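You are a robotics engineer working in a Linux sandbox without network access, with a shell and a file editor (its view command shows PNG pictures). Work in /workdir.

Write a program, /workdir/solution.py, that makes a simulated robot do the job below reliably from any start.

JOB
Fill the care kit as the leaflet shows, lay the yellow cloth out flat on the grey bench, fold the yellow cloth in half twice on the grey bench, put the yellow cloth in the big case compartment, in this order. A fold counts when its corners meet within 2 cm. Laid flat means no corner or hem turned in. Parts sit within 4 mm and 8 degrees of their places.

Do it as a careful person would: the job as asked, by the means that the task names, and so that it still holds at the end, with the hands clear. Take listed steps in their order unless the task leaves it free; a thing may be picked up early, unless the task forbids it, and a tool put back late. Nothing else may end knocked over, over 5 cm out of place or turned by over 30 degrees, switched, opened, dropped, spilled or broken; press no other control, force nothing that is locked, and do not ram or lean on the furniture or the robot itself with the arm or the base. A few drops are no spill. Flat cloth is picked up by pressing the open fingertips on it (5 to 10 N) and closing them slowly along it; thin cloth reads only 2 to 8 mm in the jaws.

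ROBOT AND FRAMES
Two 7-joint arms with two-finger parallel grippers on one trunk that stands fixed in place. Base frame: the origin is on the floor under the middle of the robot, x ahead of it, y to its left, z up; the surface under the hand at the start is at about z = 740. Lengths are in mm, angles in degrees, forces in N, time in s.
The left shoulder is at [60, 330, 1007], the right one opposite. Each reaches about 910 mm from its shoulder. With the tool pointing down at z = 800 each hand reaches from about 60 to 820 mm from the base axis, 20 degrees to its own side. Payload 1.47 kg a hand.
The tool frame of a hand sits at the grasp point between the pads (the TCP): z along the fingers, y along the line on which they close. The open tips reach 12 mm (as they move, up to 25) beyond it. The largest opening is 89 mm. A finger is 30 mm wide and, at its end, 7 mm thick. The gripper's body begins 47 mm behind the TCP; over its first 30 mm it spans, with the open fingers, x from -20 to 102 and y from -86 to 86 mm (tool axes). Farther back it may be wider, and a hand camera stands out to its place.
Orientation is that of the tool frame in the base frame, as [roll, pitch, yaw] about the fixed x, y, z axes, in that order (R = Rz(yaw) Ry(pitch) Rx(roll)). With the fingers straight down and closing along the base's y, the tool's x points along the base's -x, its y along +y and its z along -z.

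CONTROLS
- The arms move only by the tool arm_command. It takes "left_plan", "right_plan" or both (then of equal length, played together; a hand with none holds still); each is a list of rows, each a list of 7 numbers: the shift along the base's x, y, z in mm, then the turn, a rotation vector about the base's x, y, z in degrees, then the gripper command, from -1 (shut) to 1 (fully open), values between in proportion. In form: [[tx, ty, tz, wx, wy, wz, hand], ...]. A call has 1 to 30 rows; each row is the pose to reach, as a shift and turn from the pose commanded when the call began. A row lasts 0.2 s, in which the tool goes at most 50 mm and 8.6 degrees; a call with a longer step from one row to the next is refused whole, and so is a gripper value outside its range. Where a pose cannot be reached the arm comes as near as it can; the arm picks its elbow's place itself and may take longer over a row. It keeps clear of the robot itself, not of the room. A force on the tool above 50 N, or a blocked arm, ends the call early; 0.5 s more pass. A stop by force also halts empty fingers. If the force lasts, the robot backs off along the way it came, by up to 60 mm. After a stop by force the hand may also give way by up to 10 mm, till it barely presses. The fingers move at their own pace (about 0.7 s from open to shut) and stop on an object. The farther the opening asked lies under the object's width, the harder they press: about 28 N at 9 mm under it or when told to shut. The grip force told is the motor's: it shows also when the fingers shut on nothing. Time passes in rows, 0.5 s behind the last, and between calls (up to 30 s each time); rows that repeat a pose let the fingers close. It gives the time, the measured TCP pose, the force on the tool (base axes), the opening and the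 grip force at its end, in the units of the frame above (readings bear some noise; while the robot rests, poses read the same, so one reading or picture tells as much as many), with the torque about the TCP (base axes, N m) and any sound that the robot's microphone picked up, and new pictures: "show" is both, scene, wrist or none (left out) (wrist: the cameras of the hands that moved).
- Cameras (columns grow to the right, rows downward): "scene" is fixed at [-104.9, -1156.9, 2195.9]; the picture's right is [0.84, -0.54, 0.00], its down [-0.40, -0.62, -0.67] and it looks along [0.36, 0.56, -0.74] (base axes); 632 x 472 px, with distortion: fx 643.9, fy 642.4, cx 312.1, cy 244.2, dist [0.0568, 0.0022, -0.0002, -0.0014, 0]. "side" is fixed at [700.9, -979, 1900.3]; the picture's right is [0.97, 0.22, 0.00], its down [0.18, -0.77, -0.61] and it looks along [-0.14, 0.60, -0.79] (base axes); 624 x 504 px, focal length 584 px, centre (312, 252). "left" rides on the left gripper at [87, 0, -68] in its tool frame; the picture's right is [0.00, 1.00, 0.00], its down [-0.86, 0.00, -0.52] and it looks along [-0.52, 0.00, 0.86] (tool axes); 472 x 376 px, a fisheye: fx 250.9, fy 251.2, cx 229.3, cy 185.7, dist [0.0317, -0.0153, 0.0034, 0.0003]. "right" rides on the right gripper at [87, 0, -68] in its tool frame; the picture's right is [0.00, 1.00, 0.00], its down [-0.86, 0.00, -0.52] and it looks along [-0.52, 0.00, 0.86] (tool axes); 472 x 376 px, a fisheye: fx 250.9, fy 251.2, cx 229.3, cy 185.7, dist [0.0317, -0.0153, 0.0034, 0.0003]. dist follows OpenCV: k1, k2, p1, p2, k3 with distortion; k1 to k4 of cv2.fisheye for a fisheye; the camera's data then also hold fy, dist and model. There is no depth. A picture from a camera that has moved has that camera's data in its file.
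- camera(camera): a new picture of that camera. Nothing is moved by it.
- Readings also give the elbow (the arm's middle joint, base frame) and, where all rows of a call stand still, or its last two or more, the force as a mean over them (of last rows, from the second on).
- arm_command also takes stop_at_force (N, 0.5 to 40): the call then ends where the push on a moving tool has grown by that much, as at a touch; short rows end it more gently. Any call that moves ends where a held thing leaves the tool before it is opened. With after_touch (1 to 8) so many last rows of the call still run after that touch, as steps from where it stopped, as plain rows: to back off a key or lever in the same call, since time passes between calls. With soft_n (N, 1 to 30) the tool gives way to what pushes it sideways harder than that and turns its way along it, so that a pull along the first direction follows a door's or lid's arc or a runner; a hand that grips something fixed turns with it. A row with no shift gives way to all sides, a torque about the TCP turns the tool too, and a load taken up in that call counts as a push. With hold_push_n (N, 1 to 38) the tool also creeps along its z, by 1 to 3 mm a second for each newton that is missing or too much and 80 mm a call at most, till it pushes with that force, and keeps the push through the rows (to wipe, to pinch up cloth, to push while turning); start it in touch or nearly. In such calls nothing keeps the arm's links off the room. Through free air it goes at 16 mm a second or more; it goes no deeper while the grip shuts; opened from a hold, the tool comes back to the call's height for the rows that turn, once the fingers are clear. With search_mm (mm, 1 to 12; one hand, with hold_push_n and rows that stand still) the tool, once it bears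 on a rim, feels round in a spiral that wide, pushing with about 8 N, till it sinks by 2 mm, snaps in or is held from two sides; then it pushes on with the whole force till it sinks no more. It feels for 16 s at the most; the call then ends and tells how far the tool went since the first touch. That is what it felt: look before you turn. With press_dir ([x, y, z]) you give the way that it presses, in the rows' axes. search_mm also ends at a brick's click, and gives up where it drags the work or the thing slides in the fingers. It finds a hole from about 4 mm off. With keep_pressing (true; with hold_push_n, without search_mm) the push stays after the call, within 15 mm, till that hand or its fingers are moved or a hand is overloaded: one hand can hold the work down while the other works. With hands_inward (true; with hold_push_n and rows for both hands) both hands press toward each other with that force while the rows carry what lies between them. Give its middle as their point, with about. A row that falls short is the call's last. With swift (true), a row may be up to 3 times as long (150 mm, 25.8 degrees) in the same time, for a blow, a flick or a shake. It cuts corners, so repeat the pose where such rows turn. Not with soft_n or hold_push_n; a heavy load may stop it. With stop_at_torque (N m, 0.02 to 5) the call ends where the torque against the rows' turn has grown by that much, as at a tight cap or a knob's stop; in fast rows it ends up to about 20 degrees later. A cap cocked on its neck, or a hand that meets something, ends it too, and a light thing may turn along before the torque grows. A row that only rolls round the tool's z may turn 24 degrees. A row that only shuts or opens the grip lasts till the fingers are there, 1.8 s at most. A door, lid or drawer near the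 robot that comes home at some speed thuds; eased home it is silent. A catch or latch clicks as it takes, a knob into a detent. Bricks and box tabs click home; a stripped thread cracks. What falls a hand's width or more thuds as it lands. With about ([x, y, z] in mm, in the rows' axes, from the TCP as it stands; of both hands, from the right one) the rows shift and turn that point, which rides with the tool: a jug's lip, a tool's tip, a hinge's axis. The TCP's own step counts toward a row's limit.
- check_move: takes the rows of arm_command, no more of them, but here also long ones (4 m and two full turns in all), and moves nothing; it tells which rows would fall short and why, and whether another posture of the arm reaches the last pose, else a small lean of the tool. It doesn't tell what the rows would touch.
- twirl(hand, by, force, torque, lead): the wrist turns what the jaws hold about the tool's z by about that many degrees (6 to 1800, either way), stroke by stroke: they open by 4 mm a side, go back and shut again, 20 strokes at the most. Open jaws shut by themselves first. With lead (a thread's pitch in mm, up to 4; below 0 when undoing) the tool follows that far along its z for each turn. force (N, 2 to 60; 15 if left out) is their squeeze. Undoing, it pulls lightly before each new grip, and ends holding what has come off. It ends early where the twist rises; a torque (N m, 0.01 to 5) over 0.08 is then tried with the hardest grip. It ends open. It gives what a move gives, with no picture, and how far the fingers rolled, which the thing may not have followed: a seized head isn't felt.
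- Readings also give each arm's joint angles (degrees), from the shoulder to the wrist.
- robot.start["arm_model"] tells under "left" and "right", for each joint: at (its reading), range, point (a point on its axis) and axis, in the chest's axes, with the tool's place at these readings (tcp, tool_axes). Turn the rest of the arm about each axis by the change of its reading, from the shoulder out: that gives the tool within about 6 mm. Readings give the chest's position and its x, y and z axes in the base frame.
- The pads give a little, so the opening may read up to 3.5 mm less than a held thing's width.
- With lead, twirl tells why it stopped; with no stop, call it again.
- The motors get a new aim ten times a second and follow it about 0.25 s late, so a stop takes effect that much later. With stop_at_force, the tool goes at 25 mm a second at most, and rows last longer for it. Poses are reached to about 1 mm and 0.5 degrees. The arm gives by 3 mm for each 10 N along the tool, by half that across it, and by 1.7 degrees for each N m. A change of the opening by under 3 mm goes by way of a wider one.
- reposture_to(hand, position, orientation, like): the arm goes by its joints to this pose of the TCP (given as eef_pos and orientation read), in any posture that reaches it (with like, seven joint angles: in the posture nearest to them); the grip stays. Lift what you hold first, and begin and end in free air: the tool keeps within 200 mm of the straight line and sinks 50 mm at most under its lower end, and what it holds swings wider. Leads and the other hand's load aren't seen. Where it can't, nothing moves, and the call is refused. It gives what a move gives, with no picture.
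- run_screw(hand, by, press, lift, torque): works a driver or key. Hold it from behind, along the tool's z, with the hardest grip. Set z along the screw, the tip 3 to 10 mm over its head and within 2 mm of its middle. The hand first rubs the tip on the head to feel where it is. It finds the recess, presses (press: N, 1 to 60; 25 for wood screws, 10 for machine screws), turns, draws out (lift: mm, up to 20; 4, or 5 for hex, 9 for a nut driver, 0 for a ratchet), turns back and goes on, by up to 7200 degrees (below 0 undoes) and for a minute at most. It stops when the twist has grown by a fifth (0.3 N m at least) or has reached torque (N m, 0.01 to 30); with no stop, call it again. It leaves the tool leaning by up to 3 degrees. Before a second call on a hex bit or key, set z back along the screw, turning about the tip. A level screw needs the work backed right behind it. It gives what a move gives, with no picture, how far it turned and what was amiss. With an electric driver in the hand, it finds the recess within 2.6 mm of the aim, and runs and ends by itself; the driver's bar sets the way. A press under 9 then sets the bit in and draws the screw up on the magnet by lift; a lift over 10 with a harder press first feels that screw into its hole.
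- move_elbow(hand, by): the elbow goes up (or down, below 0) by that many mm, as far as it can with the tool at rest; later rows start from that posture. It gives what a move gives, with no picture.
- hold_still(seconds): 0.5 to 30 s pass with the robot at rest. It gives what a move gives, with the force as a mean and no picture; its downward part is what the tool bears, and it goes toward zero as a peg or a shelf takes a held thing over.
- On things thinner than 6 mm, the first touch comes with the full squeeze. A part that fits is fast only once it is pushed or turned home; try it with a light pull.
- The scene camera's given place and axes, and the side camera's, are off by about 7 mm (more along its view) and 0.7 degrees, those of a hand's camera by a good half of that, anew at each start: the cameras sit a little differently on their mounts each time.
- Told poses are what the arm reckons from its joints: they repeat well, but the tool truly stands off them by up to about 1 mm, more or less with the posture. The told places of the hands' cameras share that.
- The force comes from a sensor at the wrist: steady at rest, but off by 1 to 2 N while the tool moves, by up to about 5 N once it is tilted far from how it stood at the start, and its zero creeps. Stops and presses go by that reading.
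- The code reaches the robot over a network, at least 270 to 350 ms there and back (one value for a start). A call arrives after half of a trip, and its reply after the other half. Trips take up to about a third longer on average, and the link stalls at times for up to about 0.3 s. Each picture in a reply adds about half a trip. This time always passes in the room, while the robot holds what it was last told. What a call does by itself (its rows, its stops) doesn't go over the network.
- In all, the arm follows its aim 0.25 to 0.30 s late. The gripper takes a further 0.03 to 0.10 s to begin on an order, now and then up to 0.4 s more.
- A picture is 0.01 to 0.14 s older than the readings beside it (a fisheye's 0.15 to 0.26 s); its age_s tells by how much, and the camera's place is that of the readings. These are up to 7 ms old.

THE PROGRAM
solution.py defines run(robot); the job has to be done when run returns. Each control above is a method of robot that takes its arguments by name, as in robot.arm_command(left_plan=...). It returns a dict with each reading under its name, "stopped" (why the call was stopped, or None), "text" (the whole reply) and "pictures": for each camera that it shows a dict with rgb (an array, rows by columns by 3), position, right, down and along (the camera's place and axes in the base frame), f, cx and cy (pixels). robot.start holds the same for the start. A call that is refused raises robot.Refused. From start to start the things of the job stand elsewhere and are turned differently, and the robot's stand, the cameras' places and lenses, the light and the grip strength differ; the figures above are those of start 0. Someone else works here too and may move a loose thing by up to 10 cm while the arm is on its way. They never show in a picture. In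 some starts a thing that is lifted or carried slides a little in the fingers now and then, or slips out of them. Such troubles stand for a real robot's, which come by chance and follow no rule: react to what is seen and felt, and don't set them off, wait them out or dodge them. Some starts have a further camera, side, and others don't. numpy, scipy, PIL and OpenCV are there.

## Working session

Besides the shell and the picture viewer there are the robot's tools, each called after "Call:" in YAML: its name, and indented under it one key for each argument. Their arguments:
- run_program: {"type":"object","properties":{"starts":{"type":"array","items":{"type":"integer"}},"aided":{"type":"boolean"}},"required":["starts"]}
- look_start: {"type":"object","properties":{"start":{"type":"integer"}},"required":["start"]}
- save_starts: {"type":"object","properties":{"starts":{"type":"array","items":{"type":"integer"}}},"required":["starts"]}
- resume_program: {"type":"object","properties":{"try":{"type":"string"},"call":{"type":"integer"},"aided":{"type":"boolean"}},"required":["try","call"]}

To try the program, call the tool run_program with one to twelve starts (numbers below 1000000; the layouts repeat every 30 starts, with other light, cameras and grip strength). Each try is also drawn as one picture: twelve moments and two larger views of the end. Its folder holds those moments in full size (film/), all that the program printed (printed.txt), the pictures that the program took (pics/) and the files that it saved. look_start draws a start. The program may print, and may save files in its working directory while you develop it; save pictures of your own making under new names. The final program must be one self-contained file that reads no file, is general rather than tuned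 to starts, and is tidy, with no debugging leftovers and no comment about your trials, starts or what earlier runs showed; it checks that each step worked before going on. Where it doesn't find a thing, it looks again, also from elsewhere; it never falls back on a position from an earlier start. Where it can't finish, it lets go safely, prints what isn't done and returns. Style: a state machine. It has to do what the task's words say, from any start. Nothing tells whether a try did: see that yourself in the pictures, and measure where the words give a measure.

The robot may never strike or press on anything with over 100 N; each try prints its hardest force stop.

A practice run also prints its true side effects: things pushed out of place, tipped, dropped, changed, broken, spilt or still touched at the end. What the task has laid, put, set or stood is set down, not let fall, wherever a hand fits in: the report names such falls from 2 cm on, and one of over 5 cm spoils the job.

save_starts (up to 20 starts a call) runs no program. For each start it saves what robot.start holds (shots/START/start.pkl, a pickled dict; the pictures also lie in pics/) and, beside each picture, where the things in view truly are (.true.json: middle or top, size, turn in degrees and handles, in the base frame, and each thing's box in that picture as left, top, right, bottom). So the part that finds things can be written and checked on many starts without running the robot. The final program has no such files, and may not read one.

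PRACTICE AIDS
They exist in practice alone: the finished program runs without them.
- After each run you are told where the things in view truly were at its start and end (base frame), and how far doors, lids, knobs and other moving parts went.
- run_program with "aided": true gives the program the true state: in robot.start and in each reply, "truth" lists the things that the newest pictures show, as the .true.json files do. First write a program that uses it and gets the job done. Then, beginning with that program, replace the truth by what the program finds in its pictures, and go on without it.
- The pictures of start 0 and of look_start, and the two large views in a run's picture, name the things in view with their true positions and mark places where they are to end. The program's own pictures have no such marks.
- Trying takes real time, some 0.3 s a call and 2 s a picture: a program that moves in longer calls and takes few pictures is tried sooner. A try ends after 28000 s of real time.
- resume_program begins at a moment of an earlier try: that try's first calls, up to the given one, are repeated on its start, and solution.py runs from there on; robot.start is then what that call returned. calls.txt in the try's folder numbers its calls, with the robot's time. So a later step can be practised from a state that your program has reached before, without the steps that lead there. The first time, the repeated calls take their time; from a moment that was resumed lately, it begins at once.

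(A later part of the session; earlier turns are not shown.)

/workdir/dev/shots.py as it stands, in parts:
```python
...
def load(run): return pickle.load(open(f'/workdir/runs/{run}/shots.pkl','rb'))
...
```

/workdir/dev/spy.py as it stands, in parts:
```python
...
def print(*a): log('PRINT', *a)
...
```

```bash
cd /workdir; cat src/g_worker.py src/h_kit.py src/z_run.py; cat mk; cat dev/steps.py dev/story.py dev/spy.py dev/log.py dev/clothonly.py dev/why.py
```

```text
# -------------------------------------------------------------------- worker

def eye(target, yaw, height, slant):
    """The tool pose from which a hand's camera sees a target from that height, slanting along the yaw."""
    axes = down(yaw, toward(yaw) * (slant - 31))
    camera = vec(target) + vec(-toward(yaw) * height * np.tan(np.radians(slant - 8)), height)
    return Pose(camera - axes @ [87, 0, -68], axes)


PARKED = {"left": Pose([400, 330, 1050], down(270)), "right": Pose([400, -400, 1050], down(90))}


class Worker:
    """What the robot knows of the bench, and the ways of looking and moving that all states share."""

    def __init__(self, robot):
        self.arms = Arms(robot)
        self.cameras = {hand: Camera() for hand in HANDS}
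        self.case = self.board = self.leaflet = None
        self.furniture = Ground()
        self.loose = {}
        self.seated = []
        self.move = self.in_hand = None

    def standing(self):
        """The parts that are not in a hand, with their poses."""
        return {**self.loose, **{part: self.case @ part.seat() for part in self.seated}}

    def room(self, hand="right", without=None):
        ground = self.furniture
        for part, pose in self.standing().items():
            if part is not without:
                ground = ground.with_points(pose(part.shell))
        return Room(ground, self.arms.model[hand])

    def view(self, hand):
        picture = self.arms.call("camera", camera=hand)["pictures"][hand]
        return View(picture, self.cameras[hand], self.arms.pose(hand), self.arms.opening(hand))

    def look(self, hand, poses):
        """Views from those of the poses that the arm reaches."""
        views, room = [], self.room(hand)
        for pose in poses:
            if room.reaches(pose):
                self.travel(hand, pose, room)
                views.append(self.view(hand))
        return views

    def travel(self, hand, goal, room=None):
        """Goes to a pose, rising on the way as far as the hand and its load need to clear everything."""
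        arms, ground = self.arms, (room or self.room(hand)).wide
        points = np.vstack(hand_points(arms.opening(hand), arms.asked[hand]))
        if self.in_hand and self.in_hand[0] == hand:
            points = np.vstack([points, self.in_hand[1](self.move.part.rims)])
        first = arms.present_pose(hand)
        change = arms.wound_pose(hand, *goal, first) - first
        count = int(max(norm(change[:3]) / 30, (abs(change[3]) + norm(change[4:])) / 7.5)) + 2
        poses = [Pose(pose[:3], down(pose[3], pose[4:])) for pose in np.linspace(first, first + change, count)]
        lack = np.array([14 - ground.clearance(pose(points)).min() for pose in poses])
        lifts = np.max(lack - 25 * np.maximum(abs(np.arange(count) - np.c_[:count]) - 1, 0), 1, initial=0)
        arms.go(**{hand: [pose.raised(lift) for pose, lift in zip(poses, lifts)][int(lifts[0] == 0):] + [goal]})

    def feel_along(self, hand, goal, force=4.0, step=2.5):
        """Goes slowly to a pose, or till the hand meets something; returns how far it then is from it."""
        self.arms.move(**{hand: [goal]}, step=step, stop_at_force=force)
        return norm(self.arms.place(hand) - goal.place)

    def back_off(self, hand, by):
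        self.arms.go(**{hand: [self.arms.pose(hand) @ Pose([0, 0, -by])]}, step=20)

    def rise(self, hand, by):
        self.arms.go(**{hand: [self.arms.pose(hand).raised(by)]}, step=20)


# ------------------------------------------------------- states: the care kit

class KitStates(Worker):
    """Each state does one step, checks it and returns the next state."""
    FREE_SPOTS = [(80, -330), (-20, -280), (180, -350), (40, 270), (-40, 270), (140, 320)]
    HANDOVER = vec(430, 0, 930)

    def get_ready(self):
        self.arms.go(left=[(PARKED["left"].place, None)])
        for hand in HANDS:
            self.arms.reposture(hand, *PARKED[hand])
        return self.find_case

    def find_case(self):
        """Finds the case, then measures it from several sides, which also tells how the camera sits."""
        shape = Case(self.seated)
        for y in (-360, -120, -560, 100):
            views = self.look("right", [eye((470, y, 760), 90, 400, 20)])
            case, score = shape.seek(views, rectangle(150, 800, y - 350, y + 350, 765, 10), self.case)
            if score > 0.45:
                break
        else:
            raise Trouble("the case is not in sight")
        yaw = bearing(case.axes[:, 0])
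        views += self.look("right", [eye(case([0, -100, 0]), yaw + side, 230 if self.in_hand else 190, 25) for side in (90, 180, 270)])
        on_rim = near(case, [50, 50, 0.05], [0.03, 0.03, 20])
        case, _ = fit_to_edges(shape, case, views, on_rim, (14, 8), remount=True)
        self.case = case
        for view in views:
            self.hide_parts(view)
        shape.open_pockets = [part for part in PARTS if part not in self.seated]
        self.case, share = fit_to_edges(shape, case, views, on_rim, (4, 2, 2), remount=True)
        if share < 0.45:
            raise Trouble("the case could not be measured")
        self.board = self.board or self.case @ Pose([72, 0, -30])
        if self.leaflet:
            self.furniture = furnished(self.board, self.case, self.leaflet)
        return self.seat_part if self.in_hand else self.find_parts

    def hide_parts(self, view):
        for part in self.seated:
            view.hide((self.case @ part.seat())(part.rims[part.rims[:, 2] > 6 - part.half_height]))
        if self.in_hand:
            view.hide((view.hand_pose @ self.in_hand[1])(self.move.part.rims))

    def find_parts(self):
        """Looks over the board for the parts that are not seated, and farther afield for any that is missing."""
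        self.arms.asked["right"] = FULLY_OPEN
        wanted, found, views = [part for part in PARTS if part not in self.seated], {}, []
        for spots in ([(128, 110), (128, -110)], [(-70, 200), (-70, -220)], [(200, 280), (200, -300)]):
            targets = [self.board(vec(spot, 8)) for spot in spots]
            sights = [eye(target, 290, 290, 30) for target in targets] + [eye(target, 70, 290, 30) for target in targets[::-1]]
            views += self.look("right", sights if self.arms.present_pose("right")[3] > 180 else sights[::-1])
            self.leaflet = self.leaflet or Leaflet().seek(views, self.board @ Pose([258, 0, -12]))[0]
            self.furniture = furnished(self.board, self.case, self.leaflet)
            points = self.board(np.mgrid[-220:380:7, -420:380:7, -4:80:12].reshape(3, -1).T)
            points = points[self.furniture.clearance(points) > 4]
            for part in wanted:
                if part not in found:
                    pose, trust = part.seek(views, points, self.furniture)
                    if trust > 0.48:
                        found[part] = part.settled(pose, self.furniture)
                    elif self.sits_right(part, views):
                        self.seated.append(part)
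            self.loose, wanted = found, [part for part in wanted if part not in self.seated]
            if len(found) == len(wanted):
                break
        return self.choose_move

    def choose_move(self):
        """Plans for the next part of the leaflet: into its pocket if that can be done in one go,
        else to a better place or stance; if no grip fits, a neighbour is moved away."""
        due = next((part for part in PARTS if part not in self.seated), None)
        if due is None:
            return self.check_kit
        if due not in self.loose:
            raise Trouble(f"the {due.name} is not in sight")
        room, pose = self.room(without=due), self.loose[due]
        move = plan_move(due, grips_on(due), pose, turned_ways(due, self.case @ due.seat()), room, 30)
        if move:
            self.move, self.seat_in_case, self.carry_on = move, self.case.inverse() @ move.goal, self.seat_part
            return self.take_part
        distances = {part: norm(other.place - pose.place) for part, other in self.loose.items()}
        for part in sorted(distances, key=distances.get):
            move, self.carry_on = self.plan_detour(part) if distances[part] < 130 else (None, None)
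            if move:
                self.move = move
                return self.take_part
        raise Trouble(f"no grip fits the {due.name}")

    def free_stances(self, part, room, stances, spots=FREE_SPOTS):
        """The part with these axes on the free spots of the bench."""
        places = [vec(self.board(vec(x - 72, y, 0))[:2], BENCH_Z) for x, y in spots]
        places = [place for place in places if room.ground.clearance(place + rectangle(-60, 60, -60, 60, 1, 6)).min() > 0]
        return [Pose(place - UP * (part.rims @ axes[2]).min(), axes) for place in places for axes in stances]

    def plan_detour(self, part):
        """A move that leaves a part upright on a free spot, or at least nearer to that, and the state that ends it."""
        room, pose = self.room(without=part), self.loose[part]
        upright = turn(np.outer(range(0, 360, 15), UP))
        if part.stretch and part.tilt(pose) > 55:
            rolls, roll = ((90, -90), -45) if part.tilt(pose) < 135 else ((180,), -135)
            goals = [Pose(self.HANDOVER, turn([0, 0, yaw]) @ turn([roll, 0, 0])) for yaw in (0, -30, 30)]
            goals = [way for goal in goals for way in turned_ways(part, goal)]
            return plan_move(part, end_grips_on(part, rolls), pose, goals, room, 55), self.hand_over
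        lying = [axes @ turn([0, pitch, 0]) for axes in upright[::3] for pitch in (90, -90)]
        for stances in (upright, lying)[:1 if part.stretch else 2]:
            move = plan_move(part, grips_on(part, -1 if part.tilt(pose) > 130 else 1), pose, self.free_stances(part, room, stances), room, 75)
            if move:
                return move, self.set_aside
        return None, None

    def take_part(self):
        """Checks from close by that the part is still there, grips it and lifts it."""
        arms, move, part = self.arms, self.move, self.move.part
        arms.asked["right"] = move.opening
        self.travel("right", backed_off(move.start @ move.grip, HOVER_Z))
        view = self.view("right")
        pose, share = fit_to_edges(part, move.start, [view], part.resting_doubt(move.start))
        if share < 0.42:
            raise Trouble(f"the {part.name} is no longer where it was seen")
        grasp = pose @ move.grip
        depth = tip_reach(move.opening) - move.grip.own(part.rims)[:, 2].min()
        arms.go(right=[backed_off(grasp, HOVER_Z - 15), grasp @ Pose([0, 0, -depth - 6])], step=20)
        if self.feel_along("right", grasp, step=4) > 4:
            raise Trouble(f"the fingers met something above the {part.name}")
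        self.grip_part("right", pose)
        del self.loose[part]
        arms.go(right=[arms.pose("right").raised(8) @ Pose([0, 0, -25])], step=10)
        return self.carry_on

    def grip_part(self, hand, pose):
        """Shuts the fingers on the part at that pose, which brings it to their middle."""
        part = self.move.part
        held = part.squeezed(self.arms.pose(hand).inverse() @ pose)
        self.arms.set_fingers({hand: 0})
        if not -8 < self.arms.opening(hand) - width_in(part, held.inverse()) < 3:
            raise Trouble(f"the fingers did not close on the {part.name}")
        self.in_hand = hand, held

    def see_load(self, view):
        """Measures how the part sits in the fingers, where it may have slid or swung."""
        (hand, held), part, tool = self.in_hand, self.move.part, view.hand_pose
        fits = []
        for sag, pitch, handicap in ((0, 0, 0), (4, 0, 0.1), (8, 0, 0.15), (3, 12, 0.15), (3, -12, 0.15)):
            start = (tool @ held.moved(vec(0, 0, 0, 0, pitch, 0))).raised(-sag)
            pose, share = fit_to_edges(part, start, [view], near(start, [3, 0.3, 2], [0.5, 6, 1], tool.axes))
            fits.append((share - handicap, pose))
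        share, pose = max(fits, key=lambda fit: fit[0])
        if share > 0.3:
            self.in_hand = hand, tool.inverse() @ pose

    def holding(self, pose):
        """The tool's pose that gives the part in hand this pose."""
        return pose @ self.in_hand[1].inverse()

    def seat_part(self):
        """Lines the part up over its pocket by sight, and feels it down to the pocket's floor."""
        arms, part, shape = self.arms, self.move.part, Case()
        shape.open_pockets = [other for other in PARTS if other not in self.seated]
        self.travel("right", self.holding(self.case @ self.seat_in_case).raised(30))
        view = self.view("right")
        self.see_load(view)
        self.hide_parts(view)
        case, share = fit_to_edges(shape, self.case, [view], near(self.case, [4, 4, 0.05], [0.03, 0.03, 0.7]), (6, 3, 2))
        if share < 0.4:
            self.rise("right", 50)
            return self.find_case
        self.case = case
        home = self.holding(self.case @ self.seat_in_case)
        arms.go(right=[home.raised(22), home.raised(16)], step=10)
        self.feel_along("right", home.raised(-1.5), step=2)
        if arms.place("right")[2] > home.place[2] + 7:
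            arms.call("arm_command", right_plan=[[0] * 6 + [-1]] * 3, hold_push_n=6, search_mm=4, press_dir=[0, 0, -1])
        if arms.place("right")[2] > home.place[2] + 7:
            self.rise("right", 15)
            return self.seat_part
        self.release("right")
        self.seated.append(part)
        if not self.sits_right(part, [self.view("right")]):
            return self.check_kit
        return self.choose_move

    def release(self, hand):
        part, held = self.move.part, self.in_hand[1]
        pose = self.arms.pose(hand) @ held
        self.arms.set_fingers({hand: width_in(part, held.inverse()) + 7})
        self.in_hand = None
        self.rise(hand, 70)
        return pose

    def sits_right(self, part, views):
        seat = self.case @ part.seat()
        pose, share = fit_to_edges(part, seat, views, near(seat, 1.5, 2))
        return share > 0.38 and norm(pose.place - seat.place) < 5.5 and part.tilt(pose) < 7

    def put_down(self, hand, goal):
        """Lowers the part in hand till it stands, and lets go of it."""
        self.travel(hand, self.holding(goal).raised(30))
        if hand == "right":
            self.see_load(self.view(hand))
        self.arms.go(**{hand: [self.holding(goal).raised(8)]}, step=10)
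        self.feel_along(hand, self.holding(goal).raised(-8), step=2)
        self.loose[self.move.part] = self.move.part.settled(self.release(hand), self.furniture)

    def set_aside(self):
        self.put_down("right", self.move.goal)
        return self.choose_move

    def hand_over(self):
        """Passes the brush to the left hand, which sets it down a quarter turn nearer to upright."""
        arms, part = self.arms, self.move.part
        self.travel("right", self.holding(self.move.goal))
        self.see_load(self.view("right"))
        right = arms.pose("right")
        pose = right @ self.in_hand[1]
        length = pose.axes[:, 0] * np.sign(pose.axes[0, 0])
        fingers = max(np.vstack([pose.axes.T[1:], -pose.axes.T[1:]]), key=lambda side: side @ [0, -1, -1])
        end = pose.place - length * END_GRIP * np.sign((right.place - pose.place) @ length)
        left = Pose(end - 21 * fingers, np.c_[length, np.cross(fingers, length), fingers])
        held, room = left.inverse() @ pose, self.room("left")
        stances = [down(yaw) @ held.axes for yaw in (225, 270)]
        goals = self.free_stances(part, room, stances, [spot for spot in self.FREE_SPOTS if spot[1] > 0])
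        goals = [goal for goal in goals if room.reaches(goal @ held.inverse())]
        arms.asked["left"] = width_in(part, held.inverse()) + 16
        if not goals or gap_between(left, arms.asked["left"], right, arms.opening("right")) < 1:
            raise Trouble("there is no room to pass the brush over")
        self.travel("left", left @ Pose([0, 0, -110]))
        arms.go(left=[left @ Pose([0, 0, -28])], step=20)
        if self.feel_along("left", left, step=4) > 4:
            self.back_off("left", 100)
            raise Trouble("the left hand met something at the brush")
        self.grip_part("left", pose)
        self.move.start = goals[0]
        arms.set_fingers({"right": arms.opening("right") + 14})
        self.back_off("right", 100)
        self.travel("right", PARKED["right"])
        self.put_down("left", goals[0])
        self.travel("left", PARKED["left"])
        return self.choose_move

    def check_kit(self):
        """Looks into the case from two sides; a part that does not sit in its pocket is looked for again."""
        self.arms.asked["right"] = FULLY_OPEN
        yaw = bearing(self.case.axes[:, 0])
        views = self.look("right", [eye(self.case([0, -100, 0]), yaw + side, 220, 25) for side in (90, 180)])
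        count, self.seated = len(self.seated), [part for part in self.seated if self.sits_right(part, views)]
        if len(self.seated) < count:
            return self.find_case
        return self.choose_move if count < len(PARTS) else self.measure_bench

    def recover_kit(self):
        """Puts back what is still held, brings the hands clear and looks anew."""
        arms = self.arms
        if self.in_hand and arms.opening(self.in_hand[0]) > 8:
            self.put_down(self.in_hand[0], self.move.start)
        self.in_hand = None
        for hand in HANDS:
            if arms.place(hand)[2] < HOVER_Z - 10:
                arms.set_fingers({hand: max(self.move.opening, arms.opening(hand))})
                arms.go(**{hand: [backed_off(arms.pose(hand), HOVER_Z)]}, step=20)
        for hand in HANDS:
            if norm(arms.place(hand) - PARKED[hand].place) > 20:
                arms.move(**{hand: [arms.pose(hand).raised(max(BENCH_Z + 220 - arms.place(hand)[2], 0))]})
                arms.reposture(hand, *PARKED[hand])
        return self.find_parts if self.case else self.get_ready


# ------------------------------------------------------------ the state machine

def run(robot):
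    job = ClothStates(robot)
    state, visits, troubles = job.get_ready, Counter(), Counter()
    while state:
        visits[state.__name__] += 1
        if visits[state.__name__] > 40 or max(troubles.values(), default=0) >= 6:
            return job.give_up(state.__name__)
        try:
            state = state()
        except Trouble as trouble:
            print(f"{state.__name__}: {trouble}")
            troubles[str(trouble)] += 1
            state = job.recover
#!/bin/sh
# ./mk [dev files to insert before the run loop]
extra=""; for n in "$@"; do extra="$extra dev/$n.py"; done
cat src/[a-y]_*.py dev/log.py $extra src/z_run.py dev/spy.py > solution.py
exec(open('/workdir/dev/env.py').read())
import re
def steps(run):
    """one record per look at the cloth, with the action that followed"""
    d = f'/workdir/runs/{run}'; S = pickle.load(open(d + '/shots.pkl', 'rb')); cam = Camera(); out = []; shots = []
    for s in S:
        if s['name'] == 'left' and 'left_eef_pos' in s['readings'] and s['readings']['clock'] > 1 and cam.gain is None: view_of(s, cam)
    for l in open(d + '/log.txt'):
        if m := re.search(r'shot(\d+)', l): shots.append(int(m.group(1)))
        if m := re.search(r'> measure_bench.*mount (\[.*\])', l): cam.mount = np.array(eval(m.group(1)))
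        if '> see_cloth' in l and 'NONE' not in l:
            t = [t for t in S[shots[-1]]['truth'] if t['name'] == 'yellow cloth']
            if t: out.append(dict(run=run, n=len(out), views=[view_of(S[k], cam) for k in shots[-2:]], truth=t[0], line=l, act='', spots={}, w={}, calls=[], msg=''))
        elif out:
            r = out[-1]
            if m := re.match(r'STATE (fetch|lay_out|smooth|fold_once|slide|fold_again|turn_p|carry|gather|pull|hang|shake)', l): r['act'] = m.group(1)
            if l.startswith('PRINT'): r['msg'] += l[6:].strip()
            hs = re.findall(r'([LR]) (\[[^\]]*\]) y(-?\d+) j7 -?\d+ w([\d.]+)', l)
            if hs and r['act']:
                hs = {h: (np.array(eval(p)), float(y), float(w)) for h, p, y, w in hs}; r['calls'].append(hs)
                if not r['spots'] and all(p[2] < 772 for p, y, w in hs.values()): r['spots'] = hs; r['k'] = len(r['calls'])
                if r['spots'] and len(r['calls']) == r['k'] + 2: r['w'] = {h: v[2] for h, v in hs.items()}
    return out
def pic(r, half=205, n=230, k=1, tips=None):
    v, t = r['views'][k], r['truth']; c = np.array(t['own_corners'], float); q = np.vstack([c[:, :2], np.array(t['corners'])[:, :2]]); m = (q.min(0) + q.max(0)) / 2; g = np.mgrid[-half:half:n * 1j, -half:half:n * 1j]
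    im = np.clip(sample(v.rgb, v.project(np.stack([m[0] - g[0], m[1] - g[1], 0 * g[0] + 742], -1))), 0, 255).astype(np.uint8)[:, :, ::-1].copy()
    px = lambda p: (int((half - (p[1] - m[1])) * n / 2 / half), int((half - (p[0] - m[0])) * n / 2 / half))
    for p in c: cv2.circle(im, px(v.on_level(v.project(p), 742)), 2, (0, 0, 255), -1)
    for x, y, z, me in tips if tips is not None else re.findall(r'\((-?\d+),(-?\d+),(\d+)\):([\d.]+)', r['line']):
        p = vec(float(x), float(y))
        if float(me) > 0.1: cv2.circle(im, px(p), 4, (255, 0, 0), 1); cv2.putText(im, f'{float(me)*100:.0f}', np.add(px(p + 20 * unit(p - m)), (-7, 4)), 0, 0.36, (0, 255, 0), 1)
    for h, (p, y, w) in r['spots'].items():
        for s in (-1, 1): cv2.line(im, px(p[:2] + s * (w / 2 + 3) * toward(y + 90) - 15 * toward(y)), px(p[:2] + s * (w / 2 + 3) * toward(y + 90) + 15 * toward(y)), (0, 0, 0) if r['w'].get(h, 9) > 0.9 else (255, 0, 255), 2)
    cv2.putText(im, f"{r['run'][9:]}.{r['n']} {t['lies_open']} {r['act'][:6]} {list(r['w'].values())}", (3, 11), 0, 0.4, (255, 255, 255), 1)
    return im
def runs(prefix): return [os.path.basename(d) for d in sorted(glob.glob(f'/workdir/runs/{prefix}*'))]
if __name__ == '__main__':
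    R = [r for run in sum((runs(p) for p in sys.argv[1].split(',')), []) for r in steps(run)]
    grid([pic(r) for r in R if eval(sys.argv[2])][:int(sys.argv[3])], 7)
import sys, re, glob
for d in sorted(glob.glob(f'/workdir/runs/{sys.argv[1]}*')):
    out = []; clock = 0
    for l in open(d + '/log.txt'):
        if m := re.search(r'\[([\d.]+) r', l): clock = m.group(1)
        if m := re.match(r'STATE (fetch|lay_out|smooth|fold_once|slide|fold_again|turn_p|carry|gather|unfold|hang|pull|check_case)', l): out.append(m.group(1)[:6].upper())
        elif m := re.match(r'\s+TRUE ([\d.]+).*GAPS ?(.*)', l): out.append(m.group(1) + (f'<{m.group(2)}>' if m.group(2) and len(m.group(2)) > 8 else ''))
        elif l.startswith('PRINT'): out.append('!' + ('missL' if 'left hand did not' in l else 'missR' if 'right hand did not' in l else 'lost' if 'left the tool' in l else l[6:].split(': ')[-1][:30].strip()))
    print(d.split('start')[1], f'[{clock}]', ' '.join(out))
import functools, traceback
_run = run; _print = print
def print(*a): log('PRINT', *a)
def _spy(cls, name, after=None):
    f = getattr(cls, name)
    @functools.wraps(f)
    def g(self, *a, **k):
        t = time.process_time()
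        if not a and not k: log('STATE', name)
        r = f(self, *a, **k)
        if after: log('   >', name, after(self, r, *a), f'cpu{time.process_time()-t:.1f}')
        return r
    setattr(cls, name, g)
def _pp(p): return f'{p.place.round(1)} t{angle_between(p.axes[:, 2], UP):.0f}'
def _tr(name):
    t = TRUTH.get(name); return f"TRUE {t['centre']} t{t['tilt']}" if t else ''
def _mv(s, r):
    m = s.move
    return m and f'{m.part.name} {getattr(s.carry_on, "__name__", 0)} grip {m.grip.place.round(0)} pitch {angle_between(m.grip.axes[:, 2], -UP):.0f} open {m.opening:.0f} from {_pp(m.start)} {np.round(vec(*yaw_and_lean((m.start @ m.grip).axes)))} to {m.goal.place.round()} {np.round(vec(*yaw_and_lean((m.goal @ m.grip).axes)))}'
_AFTER = dict(choose_move=_mv, find_case=lambda s, r: f'{s.case.place.round(1)} {bearing(s.case.axes[:, 0]):.2f} {s.cameras["right"].mount.round(2)} ' + _tr('care kit case'),
    find_parts=lambda s, r: [f'{p.name} {_pp(q)} {_tr(p.name)}' for p, q in s.loose.items()],
    see_load=lambda s, r, v: f'{s.in_hand[1].place.round(1)} planned {s.move.grip.inverse().place.round(1)} {_pp(v.hand_pose @ s.in_hand[1])} {_tr(s.move.part.name)}',
    sits_right=lambda s, r, p, v: f'{p.name} {r} {_pp(s.case @ p.seat())} {_tr(p.name)}')
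def _ct(s=None):
    t = TRUTH.get('yellow cloth')
    if not t: return ''
    c = np.array(t['own_corners']); g = ' '.join(f'{i}{j}:{int(norm(c[i] - c[j]))}' for i, j in ((0, 3), (1, 2), (0, 1), (2, 3), (0, 2), (1, 3)) if norm(c[i] - c[j]) < 60)
    return f"TRUE {t['lies_open']} z{t['top_z']:.0f} {c.astype(int).tolist()} GAPS {g}"
def _sc(s, c, *a):
    if not c: return 'NONE ' + _ct()
    return (f'f{s.folds} cover {c.cover:.2f} whole {c.whole} len {c.lengths.round().astype(int).tolist()} rag {c.ragged:.1f} clip {c.clipped:.1f} quad {c.corners.round().astype(int).tolist()} tips '
            + ' '.join(f'({t.place[0]:.0f},{t.place[1]:.0f},{t.place[2]:.0f}):{t.merit:.2f}' for t in c.tips[:5]) + '\n        ' + _ct())
_AFTER.update(check_case=lambda s, r: _sc(s, s.cloth), see_cloth=_sc, measure_bench=lambda s, r: f"front {s.front:.1f} brink {s.brink:.1f} zone {s.zone.round()} case {s.case.place.round(1)} mount {s.cameras['left'].mount.round(3).tolist()}",
              pinch=lambda s, r, spots, *a: [(h, spots[h].place[:2].round().tolist(), s.arms.opening(h)) for h in spots], scoop=lambda s, r, *a: (r.round(1), s.arms.opening('left')))
for _c in ClothStates.__mro__[:-1]:
    for _n, _f in list(vars(_c).items()):
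        if callable(_f) and (_n in _AFTER or (_f.__code__.co_argcount == 1 and _n not in ('standing', '__init__') and (_f.__doc__ or _c is not Worker) and _n not in getattr(_c, '_quiet', ()))): _spy(_c, _n, _AFTER.get(_n))
_fit = fit_to_edges
def fit_to_edges(thing, pose, views, *a, **k):
    r = _fit(thing, pose, views, *a, **k)
    if len(views) == 1: log('     fit', getattr(thing, 'name', 'case'), (r[0].place - pose.place).round(1), turn_vector(r[0].axes @ pose.axes.T).round(1), f'share {r[1]:.2f}', f'trust {thing.trust(r[0], views, r[1]):.2f}' if hasattr(thing, 'trust') else '')
    return r
def run(robot):
    try: _run(Spy(robot))
    except Exception: print('CRASH', traceback.format_exc())
    finally: dump(); log('CPU', time.process_time())

IDS={0: [390.2, 37.1, 1080.1], 1: [446.7, 120.7, 1045.0], 2: [458.3, 64.5, 1003.2], 3: [436.1, 154.7, 1043.3], 4: [375.2, 111.3, 1082.3], 5: [443.9, 130.0, 1006.1], 6: [385.0, 71.3, 1082.6], 7: [427.5, 177.1, 1065.0], 8: [465.5, 258.7, 1006.6], 9: [376.8, 105.6, 1073.5], 10: [409.2, 216.1, 1054.6], 11: [409.6, 215.2, 1024.5], 12: [413.9, 205.7, 1073.8], 13: [453.0, 95.2, 1008.0], 14: [381.1, 91.6, 1056.9], 15: [445.9, 123.8, 1014.9], 16: [388.1, 52.9, 1072.0], 17: [447.7, 117.7, 1051.4], 18: [422.3, 190.7, 1086.5], 19: [415.1, 205.7, 1058.5], 20: [479.5, 235.7, 1010.5], 21: [437.2, 151.9, 1048.4], 22: [362.3, 147.7, 1094.4], 23: [375.9, 107.7, 1091.6], 24: [469.9, 138.4, 1002.6], 25: [416.9, 200.3, 1069.5], 26: [429.4, 174.6, 1070.9], 27: [390.4, 31.1, 1095.3], 28: [365.9, 139.4, 1097.1], 29: [451.9, 99.5, 1050.6]}

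import pickle, builtins
def which(robot): return min(IDS,key=lambda i: np.linalg.norm(np.subtract(IDS[i],robot.start['left_eef_pos'])))
LOG = open('log.txt', 'w'); TRUTH = {}; SHOTS = []
def log(*a): builtins.print(*a, file=LOG, flush=True)
def note(rep):
    for t in rep.get('truth') or []: TRUTH[t['name']] = t
    for name, p in (rep.get('pictures') or {}).items():
        SHOTS.append(dict(name=name, pic=p, truth=rep.get('truth'), readings={k: v for k, v in (rep if 'left_eef_pos' in rep else LAST[0]).items() if k not in ('pictures', 'truth')}))
LAST = [None]; LIMIT = [1e9]
class Spy:
    def __init__(s, robot):
        s._r = robot; s.start = robot.start; s.Refused = robot.Refused; s.n = 0; LAST[0] = robot.start; note(robot.start)
    def __getattr__(s, name):
        def f(**k):
            t = time.time(); s.n += 1
            try: rep = getattr(s._r, name)(**k)
            except s.Refused as e:
                log('  #', s.n, name, 'REFUSED', e); raise
            note(rep)
            if (rep.get('clock') or 0) > LIMIT[0]: raise TimeoutError('dev limit')
            hs = [h for h in HANDS if h + '_plan' in k or k.get('hand') == h]
            if 'left_eef_pos' in rep: LAST[0] = rep
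            extra = [l for l in rep['text'].split('\n') if 'reach' in l or 'sound' in l or 'heard' in l or 'short' in l]
            log(f"  #{s.n} [{rep.get('clock')} r{time.time()-t:.0f}] {name[:7]}", k.get('camera', ''), f'shot{len(SHOTS)-1}' if rep.get('pictures') else '', *[f"{h[0].upper()} {rep[h+'_eef_pos']} y{yaw_and_lean(Rotation.from_euler('xyz', rep[h+'_orientation'], degrees=True).as_matrix())[0]:.0f} j7 {rep[h+'_joint angles'][6]:.0f} w{rep[h+'_width']} F{rep[h+'_force']}" for h in hs if h + '_eef_pos' in rep], (rep['stopped'] or '')[:75], *extra)
            return rep
        return f
def dump(): pickle.dump(SHOTS, open('shots.pkl', 'wb'))
def ticket(name):
    import os
    for n in range(100):
        try: os.mkdir(f'/tmp/ticket_{name}_{n}'); return n
        except FileExistsError: pass

KitStates.choose_move = lambda s: s.measure_bench
LIMIT[0] = 600

_pp0 = ClothStates.plan_pair
def _plan_pair(s, l, r, inset):
    res = _pp0(s, l, r, inset)
    if not res:
        wl, wr = s.ways_onto('left', l, inset, 38), s.ways_onto('right', r, inset, 38)
        log('   WHY', l.place.round(), round(bearing(l.outward)), r.place.round(), round(bearing(r.outward)), [round(yaw_and_lean(w.axes)[0]) for w in wl], [round(yaw_and_lean(w.axes)[0]) for w in wr], 'together', sum(s.fit_together(dict(zip(HANDS, p)), 38) for p in product(wl, wr)))
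    return res
ClothStates.plan_pair = _plan_pair
```

```bash
cd /workdir; export OMP_NUM_THREADS=1; python3 dev/story.py 044; python3 dev/steps.py 044 "len(r['w'])>0 and r['act'] in ('fetch','lay_out')" 42; ls runs | sed 's/_start.*//' | uniq -c | tr '\n' ' '; cat shots/0/pics/*scene.true.json | python3 -c "
import json,sys
for t in json.load(sys.stdin):
    if t['name']=='yellow cloth': print(t)"
```

```text
0 [439.9] 0.26<13:57 cpu0.1> FETCH !missL 0.28 FETCH !missL 0.29 FETCH 0.63 LAY_OU 0.84 LAY_OU !the left hand fell short 0.84 LAY_OU !the left hand fell short 0.84 LAY_OU !the left hand fell short 0.84 LAY_OU !the left hand fell short 0.84 LAY_OU !the left hand fell short 0.84 LAY_OU !the left hand fell short !recover
10 [584.0] 0.22<13:19 cpu0.1> FETCH 0.2 FETCH !missL 0.21 FETCH 0.24 FETCH 0.24 LAY_OU !missR 0.24 FETCH !missL 0.24 FETCH !missL 0.26 LAY_OU !lost 0.27 FETCH 0.36 LAY_OU 0.84 FETCH 0.59 LAY_OU !missL 0.62 LAY_OU !missL 0.66 LAY_OU !missL !recover
13 [599.3] 0.21 LAY_OU 0.56 LAY_OU !missR 0.59 LAY_OU !missR 0.6 LAY_OU !lost 0.6 LAY_OU !missL 0.61 LAY_OU !lost 0.58 LAY_OU !missL 0.6 LAY_OU !missR 0.61 LAY_OU !missR 0.61 LAY_OU !missR 0.62 LAY_OU !lost 0.38 LAY_OU !CRASH Traceback (most recent c
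14 [599.0] 0.24<13:40 cpu0.1> FETCH 0.24<13:58 cpu0.1> LAY_OU 0.68 FETCH 0.45 LAY_OU !missL 0.47 LAY_OU !missL 0.47 LAY_OU !lost 0.45<02:16 cpu0.2> LAY_OU 0.65 FETCH 0.45 LAY_OU 0.82 LAY_OU 0.71 LAY_OU !missR 0.7 FETCH 0.37 LAY_OU !CRASH Traceback (most recent c
18 [599.8] 0.23<13:38 cpu0.1> LAY_OU 0.34<13:32 cpu0.1> LAY_OU 0.67 LAY_OU 0.81 FETCH 0.46 LAY_OU !missL 0.43 LAY_OU 0.86 FETCH 0.55 LAY_OU 0.55 LAY_OU !missL 0.58 LAY_OU !missL 0.58 LAY_OU !lost 0.48 LAY_OU !CRASH Traceback (most recent c
2 [599.8] 0.28 FETCH !missL 0.29 FETCH !missL 0.29 FETCH !missL 0.3 FETCH 0.53 FETCH 0.52 LAY_OU !missR 0.52 FETCH 0.44 FETCH 0.45 LAY_OU !missR 0.47 LAY_OU !missR 0.48 LAY_OU !lost 0.46 FETCH !missL 0.46 FETCH !CRASH Traceback (most recent c
21 [598.8] 0.18<13:29 cpu0.1> LAY_OU 0.32<13:50 cpu0.1> LAY_OU !missL 0.34<13:43 cpu0.1> FETCH !the left hand fell short 0.34<13:43 cpu0.1> LAY_OU 0.51 LAY_OU 0.54 FETCH 0.3 FETCH 0.32 LAY_OU !lost 0.29<13:49 cpu0.2> LAY_OU 0.42 LAY_OU !missR 0.44 FETCH 0.31 FETCH !CRASH Traceback (most recent c
25 [396.9] 0.29 LAY_OU 0.91 FETCH 0.54 LAY_OU !missL 0.54 LAY_OU !missL 0.54 LAY_OU !missL 0.55 LAY_OU !missL 0.56 LAY_OU !missL 0.57 LAY_OU !missL !recover
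3 [596.6] 0.25 FETCH 0.5 LAY_OU 0.82 FETCH 0.48 LAY_OU !lost 0.26<02:30 cpu0.1> LAY_OU 0.25<02:57 cpu0.2> GATHER !no corner of the cloth can be 0.25<02:57 cpu0.1> LAY_OU 0.44 LAY_OU 0.5 LAY_OU 0.86 LAY_OU 0.9 FETCH !missL 0.91 LAY_OU !CRASH Traceback (most recent c
5 [599.7] 0.27 FETCH 0.27 LAY_OU !the right hand fell short 0.49<13:48 cpu0.1> LAY_OU !missR 0.49<13:52 cpu0.1> LAY_OU !missL 0.49<13:53 cpu0.1> LAY_OU !lost 0.37 LAY_OU 0.44<12:27 cpu0.1> FETCH 0.42<12:24 cpu0.1> LAY_OU 0.7 LAY_OU 0.71 FETCH 0.42 LAY_OU 0.64 FETCH 0.36 FETCH !CRASH Traceback (most recent c
6 [599.9] 0.24 FETCH 0.68 LAY_OU 0.95 FETCH 0.55 LAY_OU !missL 0.55 LAY_OU !missL 0.55 LAY_OU 0.68 LAY_OU 0.67 LAY_OU 0.6 FETCH 0.31 GATHER !no corner of the cloth can be 0.31 LAY_OU 0.42<13:44 cpu0.2> LAY_OU !missR 0.42<13:46 cpu0.2> LAY_OU !CRASH Traceback (most recent c
8 [597.8] 0.26 FETCH !missL 0.27 FETCH !missL 0.28 FETCH 0.28 FETCH !missL 0.29 LAY_OU 0.53<13:53 cpu0.1> LAY_OU !missR 0.54<13:50 cpu0.1> LAY_OU !missL 0.55<13:51 cpu0.2> LAY_OU !missL 0.54<13:55 cpu0.2> LAY_OU !missR 0.56<13:53 cpu0.2> LAY_OU !missR 0.56 LAY_OU !missR 0.57 LAY_OU !missR 0.58 FETCH 0.28 FETCH !CRASH Traceback (most recent c
      1 003       2 004       6 005       1 006       1 007      12 008       1 009       1 010       1 011       1 012       1 013       1 014       1 015       1 016       1 017       1 018       1 019       1 020      12 021      12 022       1 023       1 024       1 025      12 026       1 027       1 028       1 029       1 030       1 031       1 032      12 033      12 034      12 035      12 036       1 037       1 038       1 039       1 040       1 041       1 042       1 043      12 044 Traceback (most recent call last):
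  File "<string>", line 4, in <module>
    if t['name']=='yellow cloth': print(t)
       ~^^^^^^^^
TypeError: string indices must be integers, not 'str'
```

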